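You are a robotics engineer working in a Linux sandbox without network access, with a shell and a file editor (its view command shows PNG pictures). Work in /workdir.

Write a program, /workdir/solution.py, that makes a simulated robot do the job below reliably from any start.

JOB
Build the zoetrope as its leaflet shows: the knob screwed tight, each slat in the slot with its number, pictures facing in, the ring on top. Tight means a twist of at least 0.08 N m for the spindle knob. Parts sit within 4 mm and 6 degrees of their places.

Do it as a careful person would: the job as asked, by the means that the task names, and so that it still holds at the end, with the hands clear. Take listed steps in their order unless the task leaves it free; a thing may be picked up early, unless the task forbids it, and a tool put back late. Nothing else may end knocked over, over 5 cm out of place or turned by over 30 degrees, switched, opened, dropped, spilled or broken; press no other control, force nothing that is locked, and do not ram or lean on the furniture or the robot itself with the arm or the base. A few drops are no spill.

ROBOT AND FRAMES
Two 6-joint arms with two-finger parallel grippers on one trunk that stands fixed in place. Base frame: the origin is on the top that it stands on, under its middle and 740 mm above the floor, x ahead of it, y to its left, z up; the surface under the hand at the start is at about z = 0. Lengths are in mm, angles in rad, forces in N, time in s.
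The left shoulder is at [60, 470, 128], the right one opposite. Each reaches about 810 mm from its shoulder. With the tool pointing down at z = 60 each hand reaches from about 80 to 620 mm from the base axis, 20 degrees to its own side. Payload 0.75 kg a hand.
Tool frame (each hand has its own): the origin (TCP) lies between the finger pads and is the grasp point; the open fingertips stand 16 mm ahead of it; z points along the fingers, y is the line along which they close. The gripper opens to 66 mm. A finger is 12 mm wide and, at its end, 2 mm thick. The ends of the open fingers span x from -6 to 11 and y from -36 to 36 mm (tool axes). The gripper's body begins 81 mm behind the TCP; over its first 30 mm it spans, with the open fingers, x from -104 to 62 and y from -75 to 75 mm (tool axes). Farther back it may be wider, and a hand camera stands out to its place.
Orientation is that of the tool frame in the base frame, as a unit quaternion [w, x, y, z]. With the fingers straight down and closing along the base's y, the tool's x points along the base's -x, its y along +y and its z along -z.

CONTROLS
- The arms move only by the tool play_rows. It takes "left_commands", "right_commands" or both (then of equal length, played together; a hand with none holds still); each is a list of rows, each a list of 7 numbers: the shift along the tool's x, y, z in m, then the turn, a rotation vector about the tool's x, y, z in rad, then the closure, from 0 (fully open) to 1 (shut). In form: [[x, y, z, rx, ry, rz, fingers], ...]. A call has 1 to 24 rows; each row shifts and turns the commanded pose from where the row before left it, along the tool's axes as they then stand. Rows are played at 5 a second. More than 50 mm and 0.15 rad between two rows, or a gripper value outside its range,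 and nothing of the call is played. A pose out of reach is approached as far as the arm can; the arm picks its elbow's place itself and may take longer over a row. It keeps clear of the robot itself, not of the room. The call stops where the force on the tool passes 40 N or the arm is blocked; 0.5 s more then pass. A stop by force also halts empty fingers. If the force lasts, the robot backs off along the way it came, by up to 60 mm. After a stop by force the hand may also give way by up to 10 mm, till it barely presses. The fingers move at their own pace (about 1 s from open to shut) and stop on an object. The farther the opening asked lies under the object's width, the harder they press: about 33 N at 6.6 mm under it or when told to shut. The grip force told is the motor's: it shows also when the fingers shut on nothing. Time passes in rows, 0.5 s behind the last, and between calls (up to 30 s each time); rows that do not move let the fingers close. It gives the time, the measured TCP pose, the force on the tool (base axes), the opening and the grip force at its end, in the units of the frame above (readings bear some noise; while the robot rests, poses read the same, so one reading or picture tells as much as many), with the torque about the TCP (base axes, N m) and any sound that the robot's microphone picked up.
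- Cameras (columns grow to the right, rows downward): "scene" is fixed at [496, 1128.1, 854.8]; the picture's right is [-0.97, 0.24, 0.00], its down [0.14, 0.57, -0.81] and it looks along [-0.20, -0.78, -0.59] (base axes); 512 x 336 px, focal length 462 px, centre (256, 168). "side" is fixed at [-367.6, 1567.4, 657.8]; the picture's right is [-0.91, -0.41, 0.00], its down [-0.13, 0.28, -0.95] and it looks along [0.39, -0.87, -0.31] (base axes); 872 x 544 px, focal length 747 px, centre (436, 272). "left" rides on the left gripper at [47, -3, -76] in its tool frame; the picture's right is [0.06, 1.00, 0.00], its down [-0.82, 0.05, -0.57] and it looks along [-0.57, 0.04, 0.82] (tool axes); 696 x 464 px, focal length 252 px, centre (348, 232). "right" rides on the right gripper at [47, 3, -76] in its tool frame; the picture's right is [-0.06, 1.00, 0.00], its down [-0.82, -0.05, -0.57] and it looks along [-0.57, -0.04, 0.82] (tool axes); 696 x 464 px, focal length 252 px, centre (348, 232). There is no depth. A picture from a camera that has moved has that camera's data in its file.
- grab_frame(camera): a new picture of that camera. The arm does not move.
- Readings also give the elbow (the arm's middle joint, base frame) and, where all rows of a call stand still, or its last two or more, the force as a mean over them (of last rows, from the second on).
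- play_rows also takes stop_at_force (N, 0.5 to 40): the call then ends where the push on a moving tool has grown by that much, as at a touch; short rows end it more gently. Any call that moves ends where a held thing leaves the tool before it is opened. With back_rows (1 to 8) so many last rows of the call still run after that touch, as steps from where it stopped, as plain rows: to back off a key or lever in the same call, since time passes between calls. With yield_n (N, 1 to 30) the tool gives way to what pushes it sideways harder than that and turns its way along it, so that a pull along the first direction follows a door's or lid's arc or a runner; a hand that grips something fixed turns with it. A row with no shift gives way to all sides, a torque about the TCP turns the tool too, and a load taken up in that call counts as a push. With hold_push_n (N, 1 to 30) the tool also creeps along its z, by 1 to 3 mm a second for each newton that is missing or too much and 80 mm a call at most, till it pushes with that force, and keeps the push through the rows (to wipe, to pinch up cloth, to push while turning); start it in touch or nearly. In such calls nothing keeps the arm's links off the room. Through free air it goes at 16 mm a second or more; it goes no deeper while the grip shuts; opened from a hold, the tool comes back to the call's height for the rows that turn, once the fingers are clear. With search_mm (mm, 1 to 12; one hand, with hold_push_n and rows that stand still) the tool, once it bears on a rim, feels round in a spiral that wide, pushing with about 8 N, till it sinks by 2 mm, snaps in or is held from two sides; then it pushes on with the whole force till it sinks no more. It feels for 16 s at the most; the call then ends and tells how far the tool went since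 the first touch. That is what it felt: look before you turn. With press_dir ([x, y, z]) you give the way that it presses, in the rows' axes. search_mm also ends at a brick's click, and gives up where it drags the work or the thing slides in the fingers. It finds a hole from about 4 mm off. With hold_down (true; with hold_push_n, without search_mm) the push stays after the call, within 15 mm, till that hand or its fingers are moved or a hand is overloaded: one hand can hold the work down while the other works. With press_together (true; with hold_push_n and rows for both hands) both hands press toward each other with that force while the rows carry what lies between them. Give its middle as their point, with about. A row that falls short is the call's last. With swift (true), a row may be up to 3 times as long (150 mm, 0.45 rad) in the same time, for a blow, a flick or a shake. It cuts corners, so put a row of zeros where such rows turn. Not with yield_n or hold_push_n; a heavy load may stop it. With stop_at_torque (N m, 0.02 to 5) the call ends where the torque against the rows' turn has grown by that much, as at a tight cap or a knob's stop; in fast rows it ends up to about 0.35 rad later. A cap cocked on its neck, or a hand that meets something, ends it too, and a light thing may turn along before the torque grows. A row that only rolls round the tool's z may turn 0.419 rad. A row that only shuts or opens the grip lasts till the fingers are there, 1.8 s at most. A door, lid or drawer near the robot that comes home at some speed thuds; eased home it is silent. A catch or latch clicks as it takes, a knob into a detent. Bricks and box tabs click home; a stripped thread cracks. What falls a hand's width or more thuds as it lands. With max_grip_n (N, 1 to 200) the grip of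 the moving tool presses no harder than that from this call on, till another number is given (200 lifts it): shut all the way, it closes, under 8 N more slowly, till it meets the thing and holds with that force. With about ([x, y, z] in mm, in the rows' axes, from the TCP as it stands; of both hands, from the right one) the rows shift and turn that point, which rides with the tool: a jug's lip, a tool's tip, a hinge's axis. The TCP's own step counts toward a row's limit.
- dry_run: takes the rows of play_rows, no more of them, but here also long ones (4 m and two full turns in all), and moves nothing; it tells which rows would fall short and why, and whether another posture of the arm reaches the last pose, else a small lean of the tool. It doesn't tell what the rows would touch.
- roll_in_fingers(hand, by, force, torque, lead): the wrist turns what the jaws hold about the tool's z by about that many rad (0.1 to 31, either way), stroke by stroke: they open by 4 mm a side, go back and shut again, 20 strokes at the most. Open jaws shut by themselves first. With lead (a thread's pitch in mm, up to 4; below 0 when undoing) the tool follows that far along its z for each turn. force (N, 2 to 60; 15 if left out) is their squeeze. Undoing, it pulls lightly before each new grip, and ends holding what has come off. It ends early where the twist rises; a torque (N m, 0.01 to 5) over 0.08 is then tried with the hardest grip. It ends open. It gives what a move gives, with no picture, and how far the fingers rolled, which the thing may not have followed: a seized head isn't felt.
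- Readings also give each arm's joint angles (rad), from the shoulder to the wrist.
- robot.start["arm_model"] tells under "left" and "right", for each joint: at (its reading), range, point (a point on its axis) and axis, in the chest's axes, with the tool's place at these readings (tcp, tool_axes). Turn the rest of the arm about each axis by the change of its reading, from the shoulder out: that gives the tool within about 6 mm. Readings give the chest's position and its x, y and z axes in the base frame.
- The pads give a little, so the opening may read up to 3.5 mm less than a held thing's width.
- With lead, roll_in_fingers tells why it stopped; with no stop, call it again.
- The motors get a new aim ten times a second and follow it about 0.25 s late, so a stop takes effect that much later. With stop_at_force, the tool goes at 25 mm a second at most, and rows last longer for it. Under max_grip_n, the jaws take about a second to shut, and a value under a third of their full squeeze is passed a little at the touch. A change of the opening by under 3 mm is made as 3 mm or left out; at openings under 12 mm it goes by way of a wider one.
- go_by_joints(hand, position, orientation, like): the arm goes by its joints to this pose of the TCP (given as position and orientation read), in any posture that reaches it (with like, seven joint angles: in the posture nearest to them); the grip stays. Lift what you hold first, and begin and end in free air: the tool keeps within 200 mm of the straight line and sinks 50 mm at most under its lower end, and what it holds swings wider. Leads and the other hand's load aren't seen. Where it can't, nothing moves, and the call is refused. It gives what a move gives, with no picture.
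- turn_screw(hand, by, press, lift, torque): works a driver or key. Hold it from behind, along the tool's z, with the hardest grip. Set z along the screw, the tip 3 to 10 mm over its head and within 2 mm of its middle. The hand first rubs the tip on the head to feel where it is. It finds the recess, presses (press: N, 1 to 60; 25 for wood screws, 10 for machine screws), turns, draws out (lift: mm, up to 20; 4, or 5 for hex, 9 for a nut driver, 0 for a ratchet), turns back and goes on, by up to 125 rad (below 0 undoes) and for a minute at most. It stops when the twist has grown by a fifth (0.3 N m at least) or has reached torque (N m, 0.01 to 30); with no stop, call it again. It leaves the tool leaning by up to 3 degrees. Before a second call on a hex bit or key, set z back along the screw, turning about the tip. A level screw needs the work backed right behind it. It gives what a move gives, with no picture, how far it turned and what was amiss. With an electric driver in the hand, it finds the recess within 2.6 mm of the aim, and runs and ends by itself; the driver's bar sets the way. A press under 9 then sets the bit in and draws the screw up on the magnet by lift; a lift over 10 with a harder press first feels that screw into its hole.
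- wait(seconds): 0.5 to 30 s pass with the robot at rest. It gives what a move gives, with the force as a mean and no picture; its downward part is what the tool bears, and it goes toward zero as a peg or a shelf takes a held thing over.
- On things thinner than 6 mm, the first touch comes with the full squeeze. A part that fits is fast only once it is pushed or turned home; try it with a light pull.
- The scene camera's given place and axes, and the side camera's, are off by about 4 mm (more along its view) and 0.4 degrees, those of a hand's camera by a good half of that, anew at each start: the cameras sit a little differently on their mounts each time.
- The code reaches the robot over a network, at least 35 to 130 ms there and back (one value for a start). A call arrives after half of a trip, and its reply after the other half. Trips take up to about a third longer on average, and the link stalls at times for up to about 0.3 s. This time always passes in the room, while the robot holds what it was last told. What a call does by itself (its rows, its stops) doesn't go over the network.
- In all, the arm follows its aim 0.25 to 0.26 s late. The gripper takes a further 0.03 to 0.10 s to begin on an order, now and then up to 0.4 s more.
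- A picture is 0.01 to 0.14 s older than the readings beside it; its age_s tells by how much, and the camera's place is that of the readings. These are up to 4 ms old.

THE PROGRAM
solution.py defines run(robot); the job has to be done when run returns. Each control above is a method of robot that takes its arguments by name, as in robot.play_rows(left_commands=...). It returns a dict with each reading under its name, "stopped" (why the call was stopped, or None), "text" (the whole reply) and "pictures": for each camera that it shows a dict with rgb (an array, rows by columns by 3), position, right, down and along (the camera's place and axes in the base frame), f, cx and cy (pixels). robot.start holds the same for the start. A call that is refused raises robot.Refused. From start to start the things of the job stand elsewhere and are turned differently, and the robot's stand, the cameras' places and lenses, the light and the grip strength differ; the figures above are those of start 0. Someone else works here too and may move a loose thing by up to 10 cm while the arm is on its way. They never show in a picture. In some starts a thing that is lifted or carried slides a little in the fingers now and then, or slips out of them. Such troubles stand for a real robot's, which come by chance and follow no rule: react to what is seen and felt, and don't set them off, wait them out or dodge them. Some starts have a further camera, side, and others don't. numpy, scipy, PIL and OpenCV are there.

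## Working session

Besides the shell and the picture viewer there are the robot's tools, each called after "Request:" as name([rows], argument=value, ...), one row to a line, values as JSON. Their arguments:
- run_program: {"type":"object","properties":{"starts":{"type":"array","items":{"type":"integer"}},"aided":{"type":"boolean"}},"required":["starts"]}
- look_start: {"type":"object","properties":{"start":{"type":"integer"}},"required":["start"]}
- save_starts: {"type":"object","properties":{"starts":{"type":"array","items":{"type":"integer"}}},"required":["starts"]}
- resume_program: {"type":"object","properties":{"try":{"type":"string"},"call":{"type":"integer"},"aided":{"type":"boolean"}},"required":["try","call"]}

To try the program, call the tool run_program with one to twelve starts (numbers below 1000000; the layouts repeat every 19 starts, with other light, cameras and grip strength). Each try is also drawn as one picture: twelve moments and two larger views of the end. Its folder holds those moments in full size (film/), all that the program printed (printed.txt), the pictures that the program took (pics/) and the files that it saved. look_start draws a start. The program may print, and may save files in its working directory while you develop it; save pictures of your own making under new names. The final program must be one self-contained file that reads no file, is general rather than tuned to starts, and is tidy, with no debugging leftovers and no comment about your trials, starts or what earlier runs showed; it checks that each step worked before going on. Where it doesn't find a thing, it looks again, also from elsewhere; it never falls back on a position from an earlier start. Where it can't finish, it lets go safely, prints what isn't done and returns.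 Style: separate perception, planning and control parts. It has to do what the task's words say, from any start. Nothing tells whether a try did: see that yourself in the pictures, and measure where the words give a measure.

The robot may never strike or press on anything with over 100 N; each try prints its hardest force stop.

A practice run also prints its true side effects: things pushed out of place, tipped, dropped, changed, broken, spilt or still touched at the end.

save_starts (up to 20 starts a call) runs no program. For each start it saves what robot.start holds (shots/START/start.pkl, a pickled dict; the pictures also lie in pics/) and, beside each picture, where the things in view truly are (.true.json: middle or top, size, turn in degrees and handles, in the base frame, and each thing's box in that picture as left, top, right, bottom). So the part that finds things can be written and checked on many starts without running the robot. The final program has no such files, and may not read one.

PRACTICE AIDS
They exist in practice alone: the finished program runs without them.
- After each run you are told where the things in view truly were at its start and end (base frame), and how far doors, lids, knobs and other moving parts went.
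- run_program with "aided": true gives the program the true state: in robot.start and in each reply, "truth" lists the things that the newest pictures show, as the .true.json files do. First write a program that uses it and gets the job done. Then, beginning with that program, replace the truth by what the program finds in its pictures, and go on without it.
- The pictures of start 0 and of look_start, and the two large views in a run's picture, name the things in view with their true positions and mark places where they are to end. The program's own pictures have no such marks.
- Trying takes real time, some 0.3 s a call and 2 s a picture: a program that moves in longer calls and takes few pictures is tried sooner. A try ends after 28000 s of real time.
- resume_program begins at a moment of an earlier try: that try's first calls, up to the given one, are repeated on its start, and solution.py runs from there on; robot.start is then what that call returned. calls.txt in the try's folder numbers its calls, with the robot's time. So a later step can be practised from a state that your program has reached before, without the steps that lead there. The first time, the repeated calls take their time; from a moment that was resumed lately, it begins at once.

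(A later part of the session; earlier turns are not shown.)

```bash
cd /workdir && wc -l src/* && cat dev/build.sh
```

```text
   212 src/10_geometry.py
   212 src/20_edges.py
   168 src/25_shapes.py
   244 src/30_find.py
    53 src/35_read.py
   107 src/40_filter.py
    82 src/45_scene.py
   192 src/50_plan.py
   204 src/55_grips.py
   214 src/60_arm.py
   407 src/70_look.py
   465 src/80_handle.py
   114 src/90_job.py
  2674 total
#!/bin/bash
# usage: dev/build.sh final | dev/build.sh [extra dev files]   (dev build with tracing)
cd /workdir
if [ "$1" = final ]; then cat src/*.py > solution.py
else (cat src/*.py; sed '/^exec(open/{r dev/hooks.py
d}' dev/spy.py; [ $# -gt 0 ] && cat "$@") > solution.py; fi
python -m py_compile solution.py && wc -l solution.py
```

```bash
cd /workdir && cat src/10_geometry.py src/20_edges.py src/25_shapes.py
```

```text
"""Builds the zoetrope: bearing, disc, spacer and knob on the spindle, twelve slats, then the ring.

Lengths are in mm and angles in rad. A pose is a 4 x 4 matrix in the base frame. A twist is a
turn about a pose's own origin (three numbers, base axes) followed by a shift (three numbers).
"""
import contextlib
import copy
import functools
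import itertools
import math
from collections import namedtuple

import cv2
import numpy as np
from scipy.optimize import linear_sum_assignment
from scipy.sparse.csgraph import dijkstra
from scipy.spatial import ConvexHull, cKDTree
from scipy.spatial.transform import Rotation

# ======================================================================================
# Geometry
# ======================================================================================

DEG = math.pi / 180
X, Y, Z = np.eye(3)
SIDES = ("left", "right")


class Trouble(Exception):
    """A step that did not work."""


def turn(vector):
    """Rotation matrix of a rotation vector."""
    return cv2.Rodrigues(np.array(vector, float))[0]


def turn_of(matrix):
    """Rotation vector of a rotation matrix."""
    return Rotation.from_matrix(matrix).as_rotvec()


def unit(vector):
    vector = np.asarray(vector, float)
    return vector / np.maximum(np.linalg.norm(vector, axis=-1, keepdims=True), 1e-12)


def length(vector):
    return float(np.linalg.norm(vector))


def wrapped(angle, period=2 * math.pi):
    return (angle + period / 2) % period - period / 2


def heading(vector):
    return math.atan2(vector[1], vector[0])


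def toward(angle):
    return np.array([math.cos(angle), math.sin(angle), 0.0])


def pose(position=(0, 0, 0), axes=None):
    result = np.eye(4)
    result[:3, 3] = position
    if axes is not None:
        result[:3, :3] = axes
    return result


def inverse(frame):
    return pose(-frame[:3, :3].T @ frame[:3, 3], frame[:3, :3].T)


def carry(frame, points):
    """Points given in a frame, expressed in the frame's parent."""
    return np.asarray(points, float) @ frame[:3, :3].T + frame[:3, 3]


def shifted(frame, shift):
    return pose(frame[:3, 3] + shift, frame[:3, :3])


def twisted(frame, twist):
    return pose(frame[:3, 3] + twist[3:], turn(twist[:3]) @ frame[:3, :3])


def twist_between(first, second):
    return np.r_[turn_of(second[:3, :3] @ first[:3, :3].T), second[:3, 3] - first[:3, 3]]


def turned_about(point, vector):
    """The motion that turns everything about a point."""
    axes = turn(vector)
    return pose(point - axes @ point, axes)


def turn_onto(first, second):
    """The least rotation that takes one direction onto another."""
    axis = np.cross(first, second)
    return turn(unit(axis) * math.atan2(length(axis), float(np.dot(first, second))))


def tilt_of(frame):
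    return math.acos(min(1.0, max(-1.0, frame[2, 2])))


def cross_matrix(v):
    return np.array([[0, -v[2], v[1]], [v[2], 0, -v[0]], [-v[1], v[0], 0]])


def tool_axes(yaw, lean=0.0, bank=0.0):
    """Fingers down with the camera looking toward the heading yaw; lean swings the fingers that way."""
    return turn(yaw * Z) @ turn(-lean * Y) @ turn(bank * X) @ np.diag([-1.0, 1.0, -1.0])


def spread(turns, shifts):
    """Covariance of a twist from its standard deviations."""
    return np.diag(np.r_[np.broadcast_to(turns, 3), np.broadcast_to(shifts, 3)] ** 2)


def spread_in(frame, turns, shifts, point):
    """Covariance of a twist at a point, from standard deviations about a frame's origin and along its axes."""
    move = np.block([[np.eye(3), np.zeros((3, 3))], [cross_matrix(frame[:3, 3] - point), np.eye(3)]])
    move = move @ np.kron(np.eye(2), frame[:3, :3])
    return move @ spread(turns, shifts) @ move.T


class Chain:
    """An arm's six joints, taken from the robot's own model, and the errors that it may have."""

    USED = [0, 1, 3, 4, 5, 6]
    # Joint zeros, sag under gravity, tilts of the axes, shifts of the links, the camera's mount.
    ERRORS = np.r_[np.array([0.8, 0.8, 0.8, 2, 2, 2]) * DEG, np.full(6, 0.25 * DEG), np.full(18, 0.25 * DEG),
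                   np.full(3, 2.0), np.full(15, 0.8), np.full(3, 0.25 * DEG), np.full(3, 2.5)]
    MOUNT = slice(48, 54)

    def __init__(self, model, chest):
        at = np.array(model["at"])[self.USED]
        self.limits = np.array(model["range"])[self.USED]
        self.points = carry(chest, np.array(model["point"])[self.USED])
        self.axes = unit(np.array(model["axis"])[self.USED]) @ chest[:3, :3].T
        self.home = chest @ pose(model["tcp"], Rotation.from_matrix(np.array(model["tool_axes"]).T).as_matrix())
        self.home, self.points, self.axes, _ = self.walk(-at)
        self.shoulder = self.points[1]
        upper = self.points[2] - self.shoulder
        self.upper, self.kink = length(upper), math.atan2(upper[0], upper[2])
        self.fore = length(self.points[4] - self.points[2])
        self.hand = length(self.home[:3, 3] - self.points[4])

    def walk(self, joints, errors=None):
        """The tool's pose, and each joint's point, axis and link rotation."""
        frame, points, axes, links = np.eye(4), [], [], []
        for j in range(6):
            links.append(frame[:3, :3])
            if errors is not None:
                slip = turned_about(self.points[j], errors[12 + 3 * j:15 + 3 * j])
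                frame = frame @ shifted(slip, errors[30 + 3 * j:33 + 3 * j])
            points.append(carry(frame, self.points[j]))
            axes.append(frame[:3, :3] @ self.axes[j])
            frame = frame @ turned_about(self.points[j], self.axes[j] * joints[j])
        return frame @ self.home, np.array(points), np.array(axes), links

    def forward(self, joints):
        return self.walk(joints)[0]

    def jacobian(self, joints, point):
        """Twist at a point per unit of each joint."""
        _, points, axes, _ = self.walk(joints)
        return np.r_[axes.T, np.cross(axes, point - points).T]

    def levers(self, joints):
        """The tool's ideal pose, and roughly how hard gravity pulls at each joint."""
        ideal, points, axes, _ = self.walk(joints)
        arms = points - ideal[:3, 3]
        return ideal, (arms[:, 0] * axes[:, 1] - arms[:, 1] * axes[:, 0]) / np.array([500, 500, 500, 200, 200, 200])

    def distortion(self, joints, errors):
        """The motion from the tool's read pose to its true one."""
        ideal, lever = self.levers(joints)
        return self.walk(joints + errors[:6] + errors[6:12] * lever, errors)[0] @ inverse(ideal)

    def distortion_slopes(self, joints, errors):
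        """The twist of that motion, at the origin, per unit of each error."""
        lever = self.levers(joints)[1]
        _, points, axes, links = self.walk(joints + errors[:6] + errors[6:12] * lever, errors)
        screws = np.r_[axes.T, np.cross(points, axes).T]
        tilts = [np.r_[link, cross_matrix(point) @ link] for link, point in zip(links, points)]
        shifts = [np.r_[np.zeros((3, 3)), link] for link in links]
        return np.hstack([screws, screws * lever] + tilts + shifts + [np.zeros((6, 6))])

    def elbow_swing(self, joints):
        """How far the upper arm's end stands out to the side of its shoulder."""
        return self.upper * math.sin(joints[1]) * math.sin(joints[0]) * np.sign(self.shoulder[1] * self.axes[0, 2])

    def solve(self, tool, margin=0.0):
        """Joint angles for a pose with the elbow up, or None where a joint is within margin of its end."""
        wrist = tool[:3, 3] - self.hand * tool[:3, 2] - self.shoulder
        cosine = (wrist @ wrist - self.upper ** 2 - self.fore ** 2) / (2 * self.upper * self.fore)
        if abs(cosine) > 1 or math.acos(cosine) < 2 * margin:
            return None
        bend, yaw = math.acos(cosine), heading(wrist)
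        lift = math.atan2(math.hypot(*wrist[:2]), wrist[2]) - self.kink
        lift -= math.atan2(self.fore * math.sin(bend), self.upper + self.fore * cosine)
        rest = (turn(yaw * Z) @ turn((lift + bend + self.kink) * Y)).T @ tool[:3, :3] @ self.home[:3, :3].T
        joints = np.array([yaw, lift, bend + self.kink, math.atan2(rest[1, 2], rest[0, 2]),
                           math.acos(min(1.0, rest[2, 2])), math.atan2(rest[2, 1], -rest[2, 0])])
        joints[[0, 3, 5]] *= np.sign(self.axes[[0, 3, 5], 2])
        if (joints < self.limits[:, 0] + margin).any() or (joints > self.limits[:, 1] - margin).any():
            return None
        return joints


# ======================================================================================
# Perception: pictures, and fitting a part's outline to their edges
# ======================================================================================

CAMERA = {"left": pose((47.05, -3, -76), turn((-0.4905, -0.4618, 1.4590))),
          "right": pose((47.05, 3, -76), turn((-0.4688, -0.4971, 1.5748)))}

# Colour weights whose sum rises across an edge, from the inside of a thing to its outside.
ANY_STEP = np.zeros(3)
OUT_OF_DARK = np.full(3, 1 / 3)
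OUT_OF_GREEN = np.array([1.0, -0.5, 0.0])
OUT_OF_RED = np.array([-0.25, 0.7, 0.0])
OUT_OF_BRASS = np.array([0.0, -0.25, 0.8])
OUT_OF_WOOD = np.array([-0.7, 0.0, 0.5])
OUT_OF_WHITE = np.array([0.0, -0.2, -0.6])

# For hue (degrees), saturation and value: where a colour begins, is full, is still full and ends.
ALL_HUES = (-62, -61, 301, 302)
TINTS = {"green": ((70, 90, 165, 185), (0.12, 0.24, 2, 3), (0.05, 0.12, 0.5, 0.65)),
         "red": ((-25, -12, 15, 23), (0.35, 0.5, 2, 3), (0.1, 0.2, 2, 3)),
         "brass": ((30, 37, 58, 70), (0.45, 0.65, 2, 3), (0.15, 0.3, 2, 3)),
         "wood": ((15, 25, 68, 85), (0.1, 0.2, 0.6, 0.7), (0.3, 0.45, 2, 3)),
         "white": (ALL_HUES, (-2, -1, 0.14, 0.26), (0.3, 1.0, 2, 3)),
         "dark": (ALL_HUES, (-2, -1, 2, 3), (-2, -1, 0.15, 0.6))}

Outline = namedtuple("Outline", "points tangents outward contrast weight")
Fit = namedtuple("Fit", "pose information gradient share count")


def edge(points, tangents, outward, contrast, weight=1.0, keep=slice(None)):
    count = len(points)
    parts = [np.broadcast_to(part, (count, 3)) for part in (points, tangents, outward, contrast)]
    return Outline(*(part[keep] for part in parts + [np.full(count, weight)]))


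def line_edge(first, second, outward, contrast, count, weight=1.0, inset=0.12):
    first, second = np.asarray(first, float), np.asarray(second, float)
    points = first + np.linspace(inset, 1 - inset, count)[:, None] * (second - first)
    return edge(points, unit(second - first), outward, contrast, weight)


def rim(count):
    angles = np.arange(count) * 2 * math.pi / count
    return np.c_[np.cos(angles), np.sin(angles), np.zeros(count)]


def circle_edge(radius, height, contrast, count, weight=1.0, eye=None, half=0):
    """A circle round the z axis; half is 1 for the part whose wall faces the eye and -1 for the rest."""
    radial = rim(count)
    keep = half * (radial @ eye - radius) > 0.08 * length(eye[:2]) if half else slice(None)
    return edge(radial * radius + height * Z, np.cross(Z, radial), radial, contrast, weight, keep)


def flank_edges(radius, low, high, contrast, count, eye, weight=1.0):
    """The two lines along which a cylinder's wall turns away from the eye."""
    if length(eye[:2]) < 2 * radius:
        return []
    swing = math.acos(radius / length(eye[:2]))
    radials = [toward(heading(eye) + sign * swing) for sign in (1, -1)]
    return [line_edge(radius * r + low * Z, radius * r + high * Z, r, contrast, count, weight) for r in radials]


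def joined(edges):
    return Outline(*(np.concatenate(parts) for parts in zip(*edges)))


def placed(outline, frame):
    axes = frame[:3, :3].T
    return outline._replace(points=carry(frame, outline.points), tangents=outline.tangents @ axes,
                            outward=outline.outward @ axes)


class View:
    """One picture with its camera's pose, and a mask of what is known to be hidden in it."""

    def __init__(self, picture, camera):
        self.rgb = picture["rgb"].astype(np.float32)
        self.tints = {}
        self.focal = picture["f"]
        self.centre = np.array([picture["cx"], picture["cy"]]) - 0.5
        self.camera = camera
        self.hidden = np.zeros(self.rgb.shape[:2], np.uint8)

    @property
    def eye(self):
        return self.camera[:3, 3]

    def project(self, points):
        local = (np.asarray(points, float) - self.eye) @ self.camera[:3, :3]
        return local[..., :2] / np.maximum(local[..., 2:], 1.0) * self.focal + self.centre

    def rays(self, pixels):
        flat = (np.asarray(pixels, float) - self.centre) / self.focal
        return np.concatenate([flat, np.ones(flat.shape[:-1] + (1,))], -1) @ self.camera[:3, :3].T

    def at_height(self, pixels, height):
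        rays = self.rays(pixels)
        return self.eye + rays * (height - self.eye[2]) / np.minimum(rays[..., 2:], -1e-3)

    def sample(self, pixels, image=None):
        pixels = np.asarray(pixels, np.float32)
        return cv2.remap(self.rgb if image is None else image, pixels[..., 0], pixels[..., 1], cv2.INTER_CUBIC,
                         borderMode=cv2.BORDER_REPLICATE)

    def shows(self, pixels, border=4):
        rows, columns = self.hidden.shape
        inside = ((pixels > border) & (pixels < (columns - 1 - border, rows - 1 - border))).all(-1)
        spots = np.clip(np.round(pixels), 0, (columns - 1, rows - 1)).astype(int)
        return inside & (self.hidden[spots[..., 1], spots[..., 0]] == 0)

    def without(self, hulls, border=2):
        """The same view with the pictures of some convex bodies marked as hidden."""
        view = copy.copy(self)
        view.hidden = self.hidden.copy()
        for corners in hulls:
            if ((corners - self.eye) @ self.camera[:3, 2]).max() > 5:
                hull = cv2.convexHull(np.round(np.clip(self.project(corners), -8000, 8000)).astype(np.int32))
                cv2.fillConvexPoly(view.hidden, hull, 1)
                cv2.polylines(view.hidden, [hull], True, 1, 2 * border)
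        return view

    def tint(self, name):
        """How much each pixel is of this colour, from 0 to 1."""
        if name not in self.tints:
            hsv = cv2.cvtColor(cv2.GaussianBlur(self.rgb, (0, 0), 0.7) / 255, cv2.COLOR_RGB2HSV)
            hsv[..., 0] = (hsv[..., 0] + 60) % 360 - 60
            self.tints[name] = np.prod([np.interp(hsv[..., i], knees, (0, 1, 1, 0))
                                        for i, knees in enumerate(TINTS[name])], 0).astype(np.float32)
        return self.tints[name]

    def steps(self, pixels, normals, contrast, reach):
        """How far along its normal the best edge lies from each pixel, and how strong it is."""
        offsets = np.arange(-reach - 1.0, reach + 1.01, 0.5)
        profile = self.sample(pixels[:, None] + offsets[None, :, None] * normals[:, None])
        change, offsets = profile[:, 2:] - profile[:, :-2], offsets[1:-1]
        strength = np.where(contrast.any(1)[:, None], np.einsum("nsc,nc->ns", change, contrast),
                            np.linalg.norm(change, axis=2) / 2)
        before, peak, after = strength[:, :-2], strength[:, 1:-1], strength[:, 2:]
        nearness = np.exp(-0.5 * (offsets[1:-1] / reach) ** 2)
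        score = np.where((peak >= before) & (peak >= after), peak, 0)
        best = np.arange(len(pixels)), (score * nearness).argmax(1)
        bend = np.minimum(before[best] - 2 * peak[best] + after[best], -1e-6)
        return offsets[1:-1][best[1]] + np.clip(0.25 * (before[best] - after[best]) / bend, -0.5, 0.5), score[best]


def edge_terms(view, outline, origin, reach, floor=5.0):
    """For a placed outline: each visible point's gap to the picture's edge, its slope by a twist, its weight."""
    outline = Outline(*(part[view.shows(view.project(outline.points))] for part in outline))
    if not len(outline.points):
        return np.zeros(0), np.zeros((0, 6)), np.zeros(0)
    pixels = view.project(outline.points)
    along = unit(view.project(outline.points + 0.1 * outline.tangents) - pixels)
    normals = np.c_[-along[:, 1], along[:, 0]]
    normals *= np.where(((view.project(outline.points + 0.1 * outline.outward) - pixels) * normals).sum(1) < 0,
                        -1, 1)[:, None]
    gaps, strength = view.steps(pixels, normals, outline.contrast, reach)
    by_shift = np.stack([((view.project(outline.points + 0.01 * axis) - pixels) * normals).sum(1) * 100
                         for axis in (X, Y, Z)], 1)
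    slopes = np.c_[np.cross(outline.points - origin, by_shift), by_shift]
    return gaps, slopes, outline.weight * np.clip(strength / floor - 1, 0, 1)


def fit_outline(views, shape, start, covariance, reaches=(3, 2, 1.5, 1.5), guess=None):
    """The pose near start at which shape(eye) lies best on the edges in the views."""
    prior, current = np.linalg.inv(covariance), start if guess is None else guess
    for reach in reaches:
        terms = [edge_terms(view, placed(shape(carry(inverse(current), view.eye)), current), current[:3, 3], reach)
                 for view in views]
        gaps, slopes, weights = (np.concatenate(parts) for parts in zip(*terms))
        away, step = twist_between(start, current), np.zeros(6)
        for scale in (reach, reach / 2, reach / 3, reach / 4):
            robust = weights / (1 + ((gaps - slopes @ step) / scale) ** 2) ** 2 / max(0.45, reach / 5) ** 2
            information = slopes.T @ (slopes * robust[:, None])
            step = np.linalg.solve(information + prior, slopes.T @ (robust * gaps) - prior @ away)
        current = twisted(current, step)
    misfit = gaps - slopes @ step
    good = int(((np.abs(misfit) < 0.8) & (weights > 0)).sum())
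    return Fit(current, information, slopes.T @ (robust * misfit), good / max(len(gaps), 1), good)


def best_fit(views, shape, start, covariance, guesses, reaches=(3, 2, 1.5, 1.5)):
    """The fit that explains the most edge, of those begun at these guesses; nearness to start breaks ties."""
    def merit(fit):
        away = twist_between(start, fit.pose)
        return fit.share * fit.count ** 0.25 - 0.004 * away @ np.linalg.solve(covariance, away)

    return max((fit_outline(views, shape, start, covariance, reaches, guess) for guess in guesses), key=merit)


def fit_points(view, points, pixels, start, covariance):
    """The pose near start at which a thing's points show at these pixels."""
    prior, current = np.linalg.inv(covariance), start
    for scale in (100, 30, 10, 3, 2, 2):
        world = carry(current, points)
        seen = view.project(world)
        by_shift = np.stack([(view.project(world + 0.01 * axis) - seen) * 100 for axis in (X, Y, Z)], 2)
        slopes = np.concatenate([np.cross((world - current[:3, 3])[:, None], by_shift), by_shift], 2).reshape(-1, 6)
        weights = np.repeat(1 / (1 + ((pixels - seen) ** 2).sum(1) / scale ** 2), 2)
        pull = slopes.T @ (weights * (pixels - seen).ravel()) - prior @ twist_between(start, current)
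        current = twisted(current, np.linalg.solve(slopes.T @ (slopes * weights[:, None]) + prior, pull))
    return current


def blobs(mask, least, most=10 ** 6):
    """The pixels (column, row) of each connected patch of a mask."""
    count, labels, stats, _ = cv2.connectedComponentsWithStats(mask.astype(np.uint8))
    for label in range(1, count):
        left, top, width, height, area = stats[label]
        if least <= area <= most:
            yield np.argwhere(labels[top:top + height, left:left + width] == label)[:, ::-1] + (left, top)


# ======================================================================================
# Perception: the parts and their outlines, each in its own frame (z up its axis from its underside)
# ======================================================================================

FOOT_RADIUS, FOOT_RIM, COLLAR_RADIUS, COLLAR_TOP = 61.6, 9.7, 12.4, 36.0
SPINDLE_RADIUS, SPINDLE_TOP = 3.87, 95.0
DISC_RADIUS, RIM_INNER, RIM_TOP, HUB_RADIUS, HUB_TOP, BORE = 78.0, 60.15, 16.0, 11.85, 26.0, 4.3
SLOT_RADIUS, SLOT_LENGTH, SLOT_WIDTH = 68.15, 30.8, 3.5
SLAT_THICKNESS, SLAT_WIDTH, SLAT_HEIGHT, SLOT_DEPTH = 3.0, 30.0, 85.0, 11.5
RING_RADIUS, RING_INNER, RING_HEIGHT = 77.8, 60.9, 16.0
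RACK_PITCH, RACK_BAR, BOARD_TOP = 54.0, 21.0, 9.0
BOARD_NEAR, BOARD_FAR, BOARD_HALF = -255.0, 25.0, 165.0     # from the middle of its row of slats
LEAFLET_HALF, LEAFLET_LEAN, LEAFLET_DEPTH, LEAFLET_HEIGHT = 210.0, 134.0, 193.0, 265.0
CLOTH_RADIUS, CLOTH_HEIGHT, CLOTH_HANG = 85.0, 55.0, 170.0      # crumpled; and how far it hangs from a pinch
FINGER_TIP, PAD_MIDDLE, FULL_GAP = 16.0, 3.5, 66.0
NUMBERS = range(1, 13)
SEATS = {"foot": 0.0, "bearing": COLLAR_TOP, "disc": 48.0, "spacer": 74.0, "knob": 86.0, "ring": 125.0}
RACK_PLACES = [pose((0, (i - 2.5) * RACK_PITCH, BOARD_TOP)) for i in range(6)]

Tube = namedtuple("Tube", "radius height bore tint contrast")
TUBES = {"bearing": Tube(13.0, 12.0, BORE, "brass", OUT_OF_BRASS),
         "spacer": Tube(9.5, 12.0, BORE, "white", OUT_OF_WHITE),
         "knob": Tube(13.1, 15.8, 0.0, "red", OUT_OF_RED)}


def finger_outline(gap):
    edges = []
    for mirror in (np.array([1, 1, 1]), np.array([1, -1, 1])):
        for first, second, outward, count in (((12.9, 10.8, -4), (9, 1.6, 16), (1, 0.3, 0.3), 12),
                                              ((9, 0, 16), (-0.96, 0, 16), (0, -1, 0.3), 8),
                                              ((-0.96, 0, 16), (-7.87, 1.8, -4), (-0.3, -1, 0), 12)):
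            ends = [(np.array(end) + Y * gap / 2) * mirror for end in (first, second)]
            edges.append(line_edge(*ends, np.array(outward) * mirror, OUT_OF_DARK, count, inset=0.15))
    return joined(edges)


def finger_hulls(gap):
    """Two convex bodies for each finger that together cover its picture."""
    tip = [(9, 0, 16), (9, 1.6, 16), (-1, 0, 16), (-20, 4, -40), (20, 4, -40), (20, 27, -40), (-20, 27, -40)]
    root = [(24, 2, -42), (24, 30, -42), (-20, 2, -42), (20, 2, -66), (20, 30, -66), (-20, 2, -66)]
    return [(np.array(body) + Y * gap / 2) * (1, sign, 1) for sign in (1, -1) for body in (tip, root)]


def foot_base_outline(eye):
    return joined([circle_edge(FOOT_RADIUS, 0, OUT_OF_GREEN, 120, 0.5, eye, 1),
                   circle_edge(FOOT_RADIUS, FOOT_RIM, OUT_OF_GREEN, 120, 1.0, eye, -1)])


def spindle_outline(eye, bare_from):
    return joined(flank_edges(SPINDLE_RADIUS, bare_from + 3, SPINDLE_TOP - 8, ANY_STEP, 14, eye, 0.5)
                  + [circle_edge(SPINDLE_RADIUS - 1, SPINDLE_TOP, ANY_STEP, 12, 0.2, eye, -1)])


def foot_outline(eye):
    return joined([foot_base_outline(eye), spindle_outline(eye, COLLAR_TOP),
                   circle_edge(COLLAR_RADIUS, COLLAR_TOP, ANY_STEP, 32, 0.7, eye, 1)])


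def slot_frame(number):
    """A slot's mouth in the disc's frame (slot 12 lies along x): x outward, z up."""
    angle = -number * math.pi / 6
    return pose(SLOT_RADIUS * toward(angle) + RIM_TOP * Z, turn(angle * Z))


def slot_outline(number):
    half_x, half_y = X * SLOT_WIDTH / 2, Y * SLOT_LENGTH / 2
    edges = [line_edge(s * half_x - half_y, s * half_x + half_y, s * X, OUT_OF_DARK, 6) for s in (1, -1)]
    edges += [line_edge(s * half_y - half_x, s * half_y + half_x, s * Y, OUT_OF_DARK, 2, inset=0.4) for s in (1, -1)]
    return placed(joined(edges), slot_frame(number))


SLOT_OUTLINES = {number: slot_outline(number) for number in NUMBERS}


def disc_outline(eye, slots=NUMBERS, bare_hub=True):
    edges = [SLOT_OUTLINES[number] for number in slots]
    edges += [circle_edge(DISC_RADIUS, RIM_TOP, ANY_STEP, 144, 0.25), circle_edge(RIM_INNER, RIM_TOP, ANY_STEP, 120, 0.2)]
    if bare_hub:
        edges += [circle_edge(BORE, HUB_TOP, OUT_OF_DARK, 16), circle_edge(HUB_RADIUS, HUB_TOP, ANY_STEP, 24, 0.5)]
    else:
        edges.append(circle_edge(DISC_RADIUS, 0, ANY_STEP, 144, 0.2, eye, 1))
    return joined(edges)


def tube_outline(eye, tube):
    """A short cylinder seen from anywhere, with a bore unless that is 0."""
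    radius, height, bore, _, contrast = tube
    radial = rim(48)
    wall = (radial @ eye - radius) / length(eye)
    edges = flank_edges(radius, 0, height, contrast, 5, eye)
    for level, normal in ((0, -Z), (height, Z)):
        face = (eye - level * Z) @ normal > 0
        circle = (radial * radius + level * Z, np.cross(Z, radial))
        if face:
            edges.append(edge(*circle, radial, contrast, 1.0, wall < -0.03))
            edges.append(edge(*circle, radial, ANY_STEP, 0.5, wall > 0.15))
            if bore:
                edges.append(circle_edge(bore, level, OUT_OF_DARK, 16))
        else:
            edges.append(edge(*circle, normal, contrast, 0.5, wall > 0.1))
    return joined(edges)


def ring_outline(eye):
    return joined([circle_edge(RING_RADIUS, RING_HEIGHT, OUT_OF_RED, 144, 1.0, eye, -1),
                   circle_edge(RING_RADIUS, 0, OUT_OF_RED, 144, 0.3, eye, 1),
                   circle_edge(RING_INNER, RING_HEIGHT, ANY_STEP, 120, 0.5)])


def slat_outline(eye, low=0.0, high=SLAT_HEIGHT):
    """The silhouette of a slat between two heights; its picture faces along -x."""
    half = np.array([SLAT_THICKNESS, SLAT_WIDTH, SLAT_HEIGHT]) / 2
    eye, edges = eye - half[2] * Z, []
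    for along, (first, second) in enumerate(((1, 2), (0, 2), (0, 1))):
        for one, other in itertools.product((-1, 1), repeat=2):
            if (one * eye[first] > half[first]) != (other * eye[second] > half[second]):
                outward = one * np.eye(3)[first] + other * np.eye(3)[second]
                middle, reach = outward * half + half[2] * Z, np.eye(3)[along] * half
                edges.append(line_edge(middle - reach, middle + reach, outward, OUT_OF_DARK, (3, 10, 24)[along],
                                       inset=(0.3, 0.08, 0.02)[along]))
    outline = joined(edges)
    return Outline(*(part[np.abs(outline.points[:, 2] - (low + high) / 2) < (high - low) / 2 + 0.01] for part in outline))


def rack_outline(eye):
    return joined([placed(slat_outline(eye - place[:3, 3], RACK_BAR - BOARD_TOP + 2), place) for place in RACK_PLACES])


def drum(radius, low, high, count=16):
    return np.r_[rim(count) * radius + low * Z, rim(count) * radius + high * Z]


def box(xs, ys, zs):
    return np.array(list(itertools.product(xs, ys, zs)), float)


def bodies(name):
    """The corners of convex bodies that together make up a thing; a number stands for that slat."""
    if name in TUBES:
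        return [drum(TUBES[name].radius, 0, TUBES[name].height)]
    if name == "foot":
        return [drum(FOOT_RADIUS, 0, FOOT_RIM + 2), drum(COLLAR_RADIUS, 0, COLLAR_TOP, 8),
                drum(SPINDLE_RADIUS, 0, SPINDLE_TOP, 6)]
    if name == "disc":
        return [drum(DISC_RADIUS, 0, RIM_TOP, 24), drum(HUB_RADIUS, 0, HUB_TOP, 8)]
    if name == "ring":
        wall = box((RING_INNER, RING_RADIUS + 1), (-13, 13), (0, RING_HEIGHT))
        return [wall @ turn(step * 20 * DEG * Z) for step in range(18)]
    if name == "cloth":
        return [drum(CLOTH_RADIUS, 0, CLOTH_HEIGHT)]
    if name == "leaflet":
        return [np.array([(x, y, z) for y in (-LEAFLET_HALF, LEAFLET_HALF)
                          for x, z in ((0, 0), (LEAFLET_LEAN, LEAFLET_HEIGHT), (LEAFLET_DEPTH, 0))])]
    return [box((-SLAT_THICKNESS / 2, SLAT_THICKNESS / 2), (-SLAT_WIDTH / 2, SLAT_WIDTH / 2), (0, SLAT_HEIGHT))]


def middle_of(name, frame):
    return carry(frame, np.concatenate(bodies(name)).mean(0))


def board_outline(eye):
    """The near edge and the sides of a board's top."""
    corners = [(x, y, BOARD_TOP) for x, y in ((0, -BOARD_HALF), (BOARD_NEAR, -BOARD_HALF),
                                              (BOARD_NEAR, BOARD_HALF), (0, BOARD_HALF))]
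    return joined([line_edge(first, second, outward, OUT_OF_WOOD, 40, 0.3, 0.02)
                   for first, second, outward in zip(corners, corners[1:], (-Y, -X, Y))])
```

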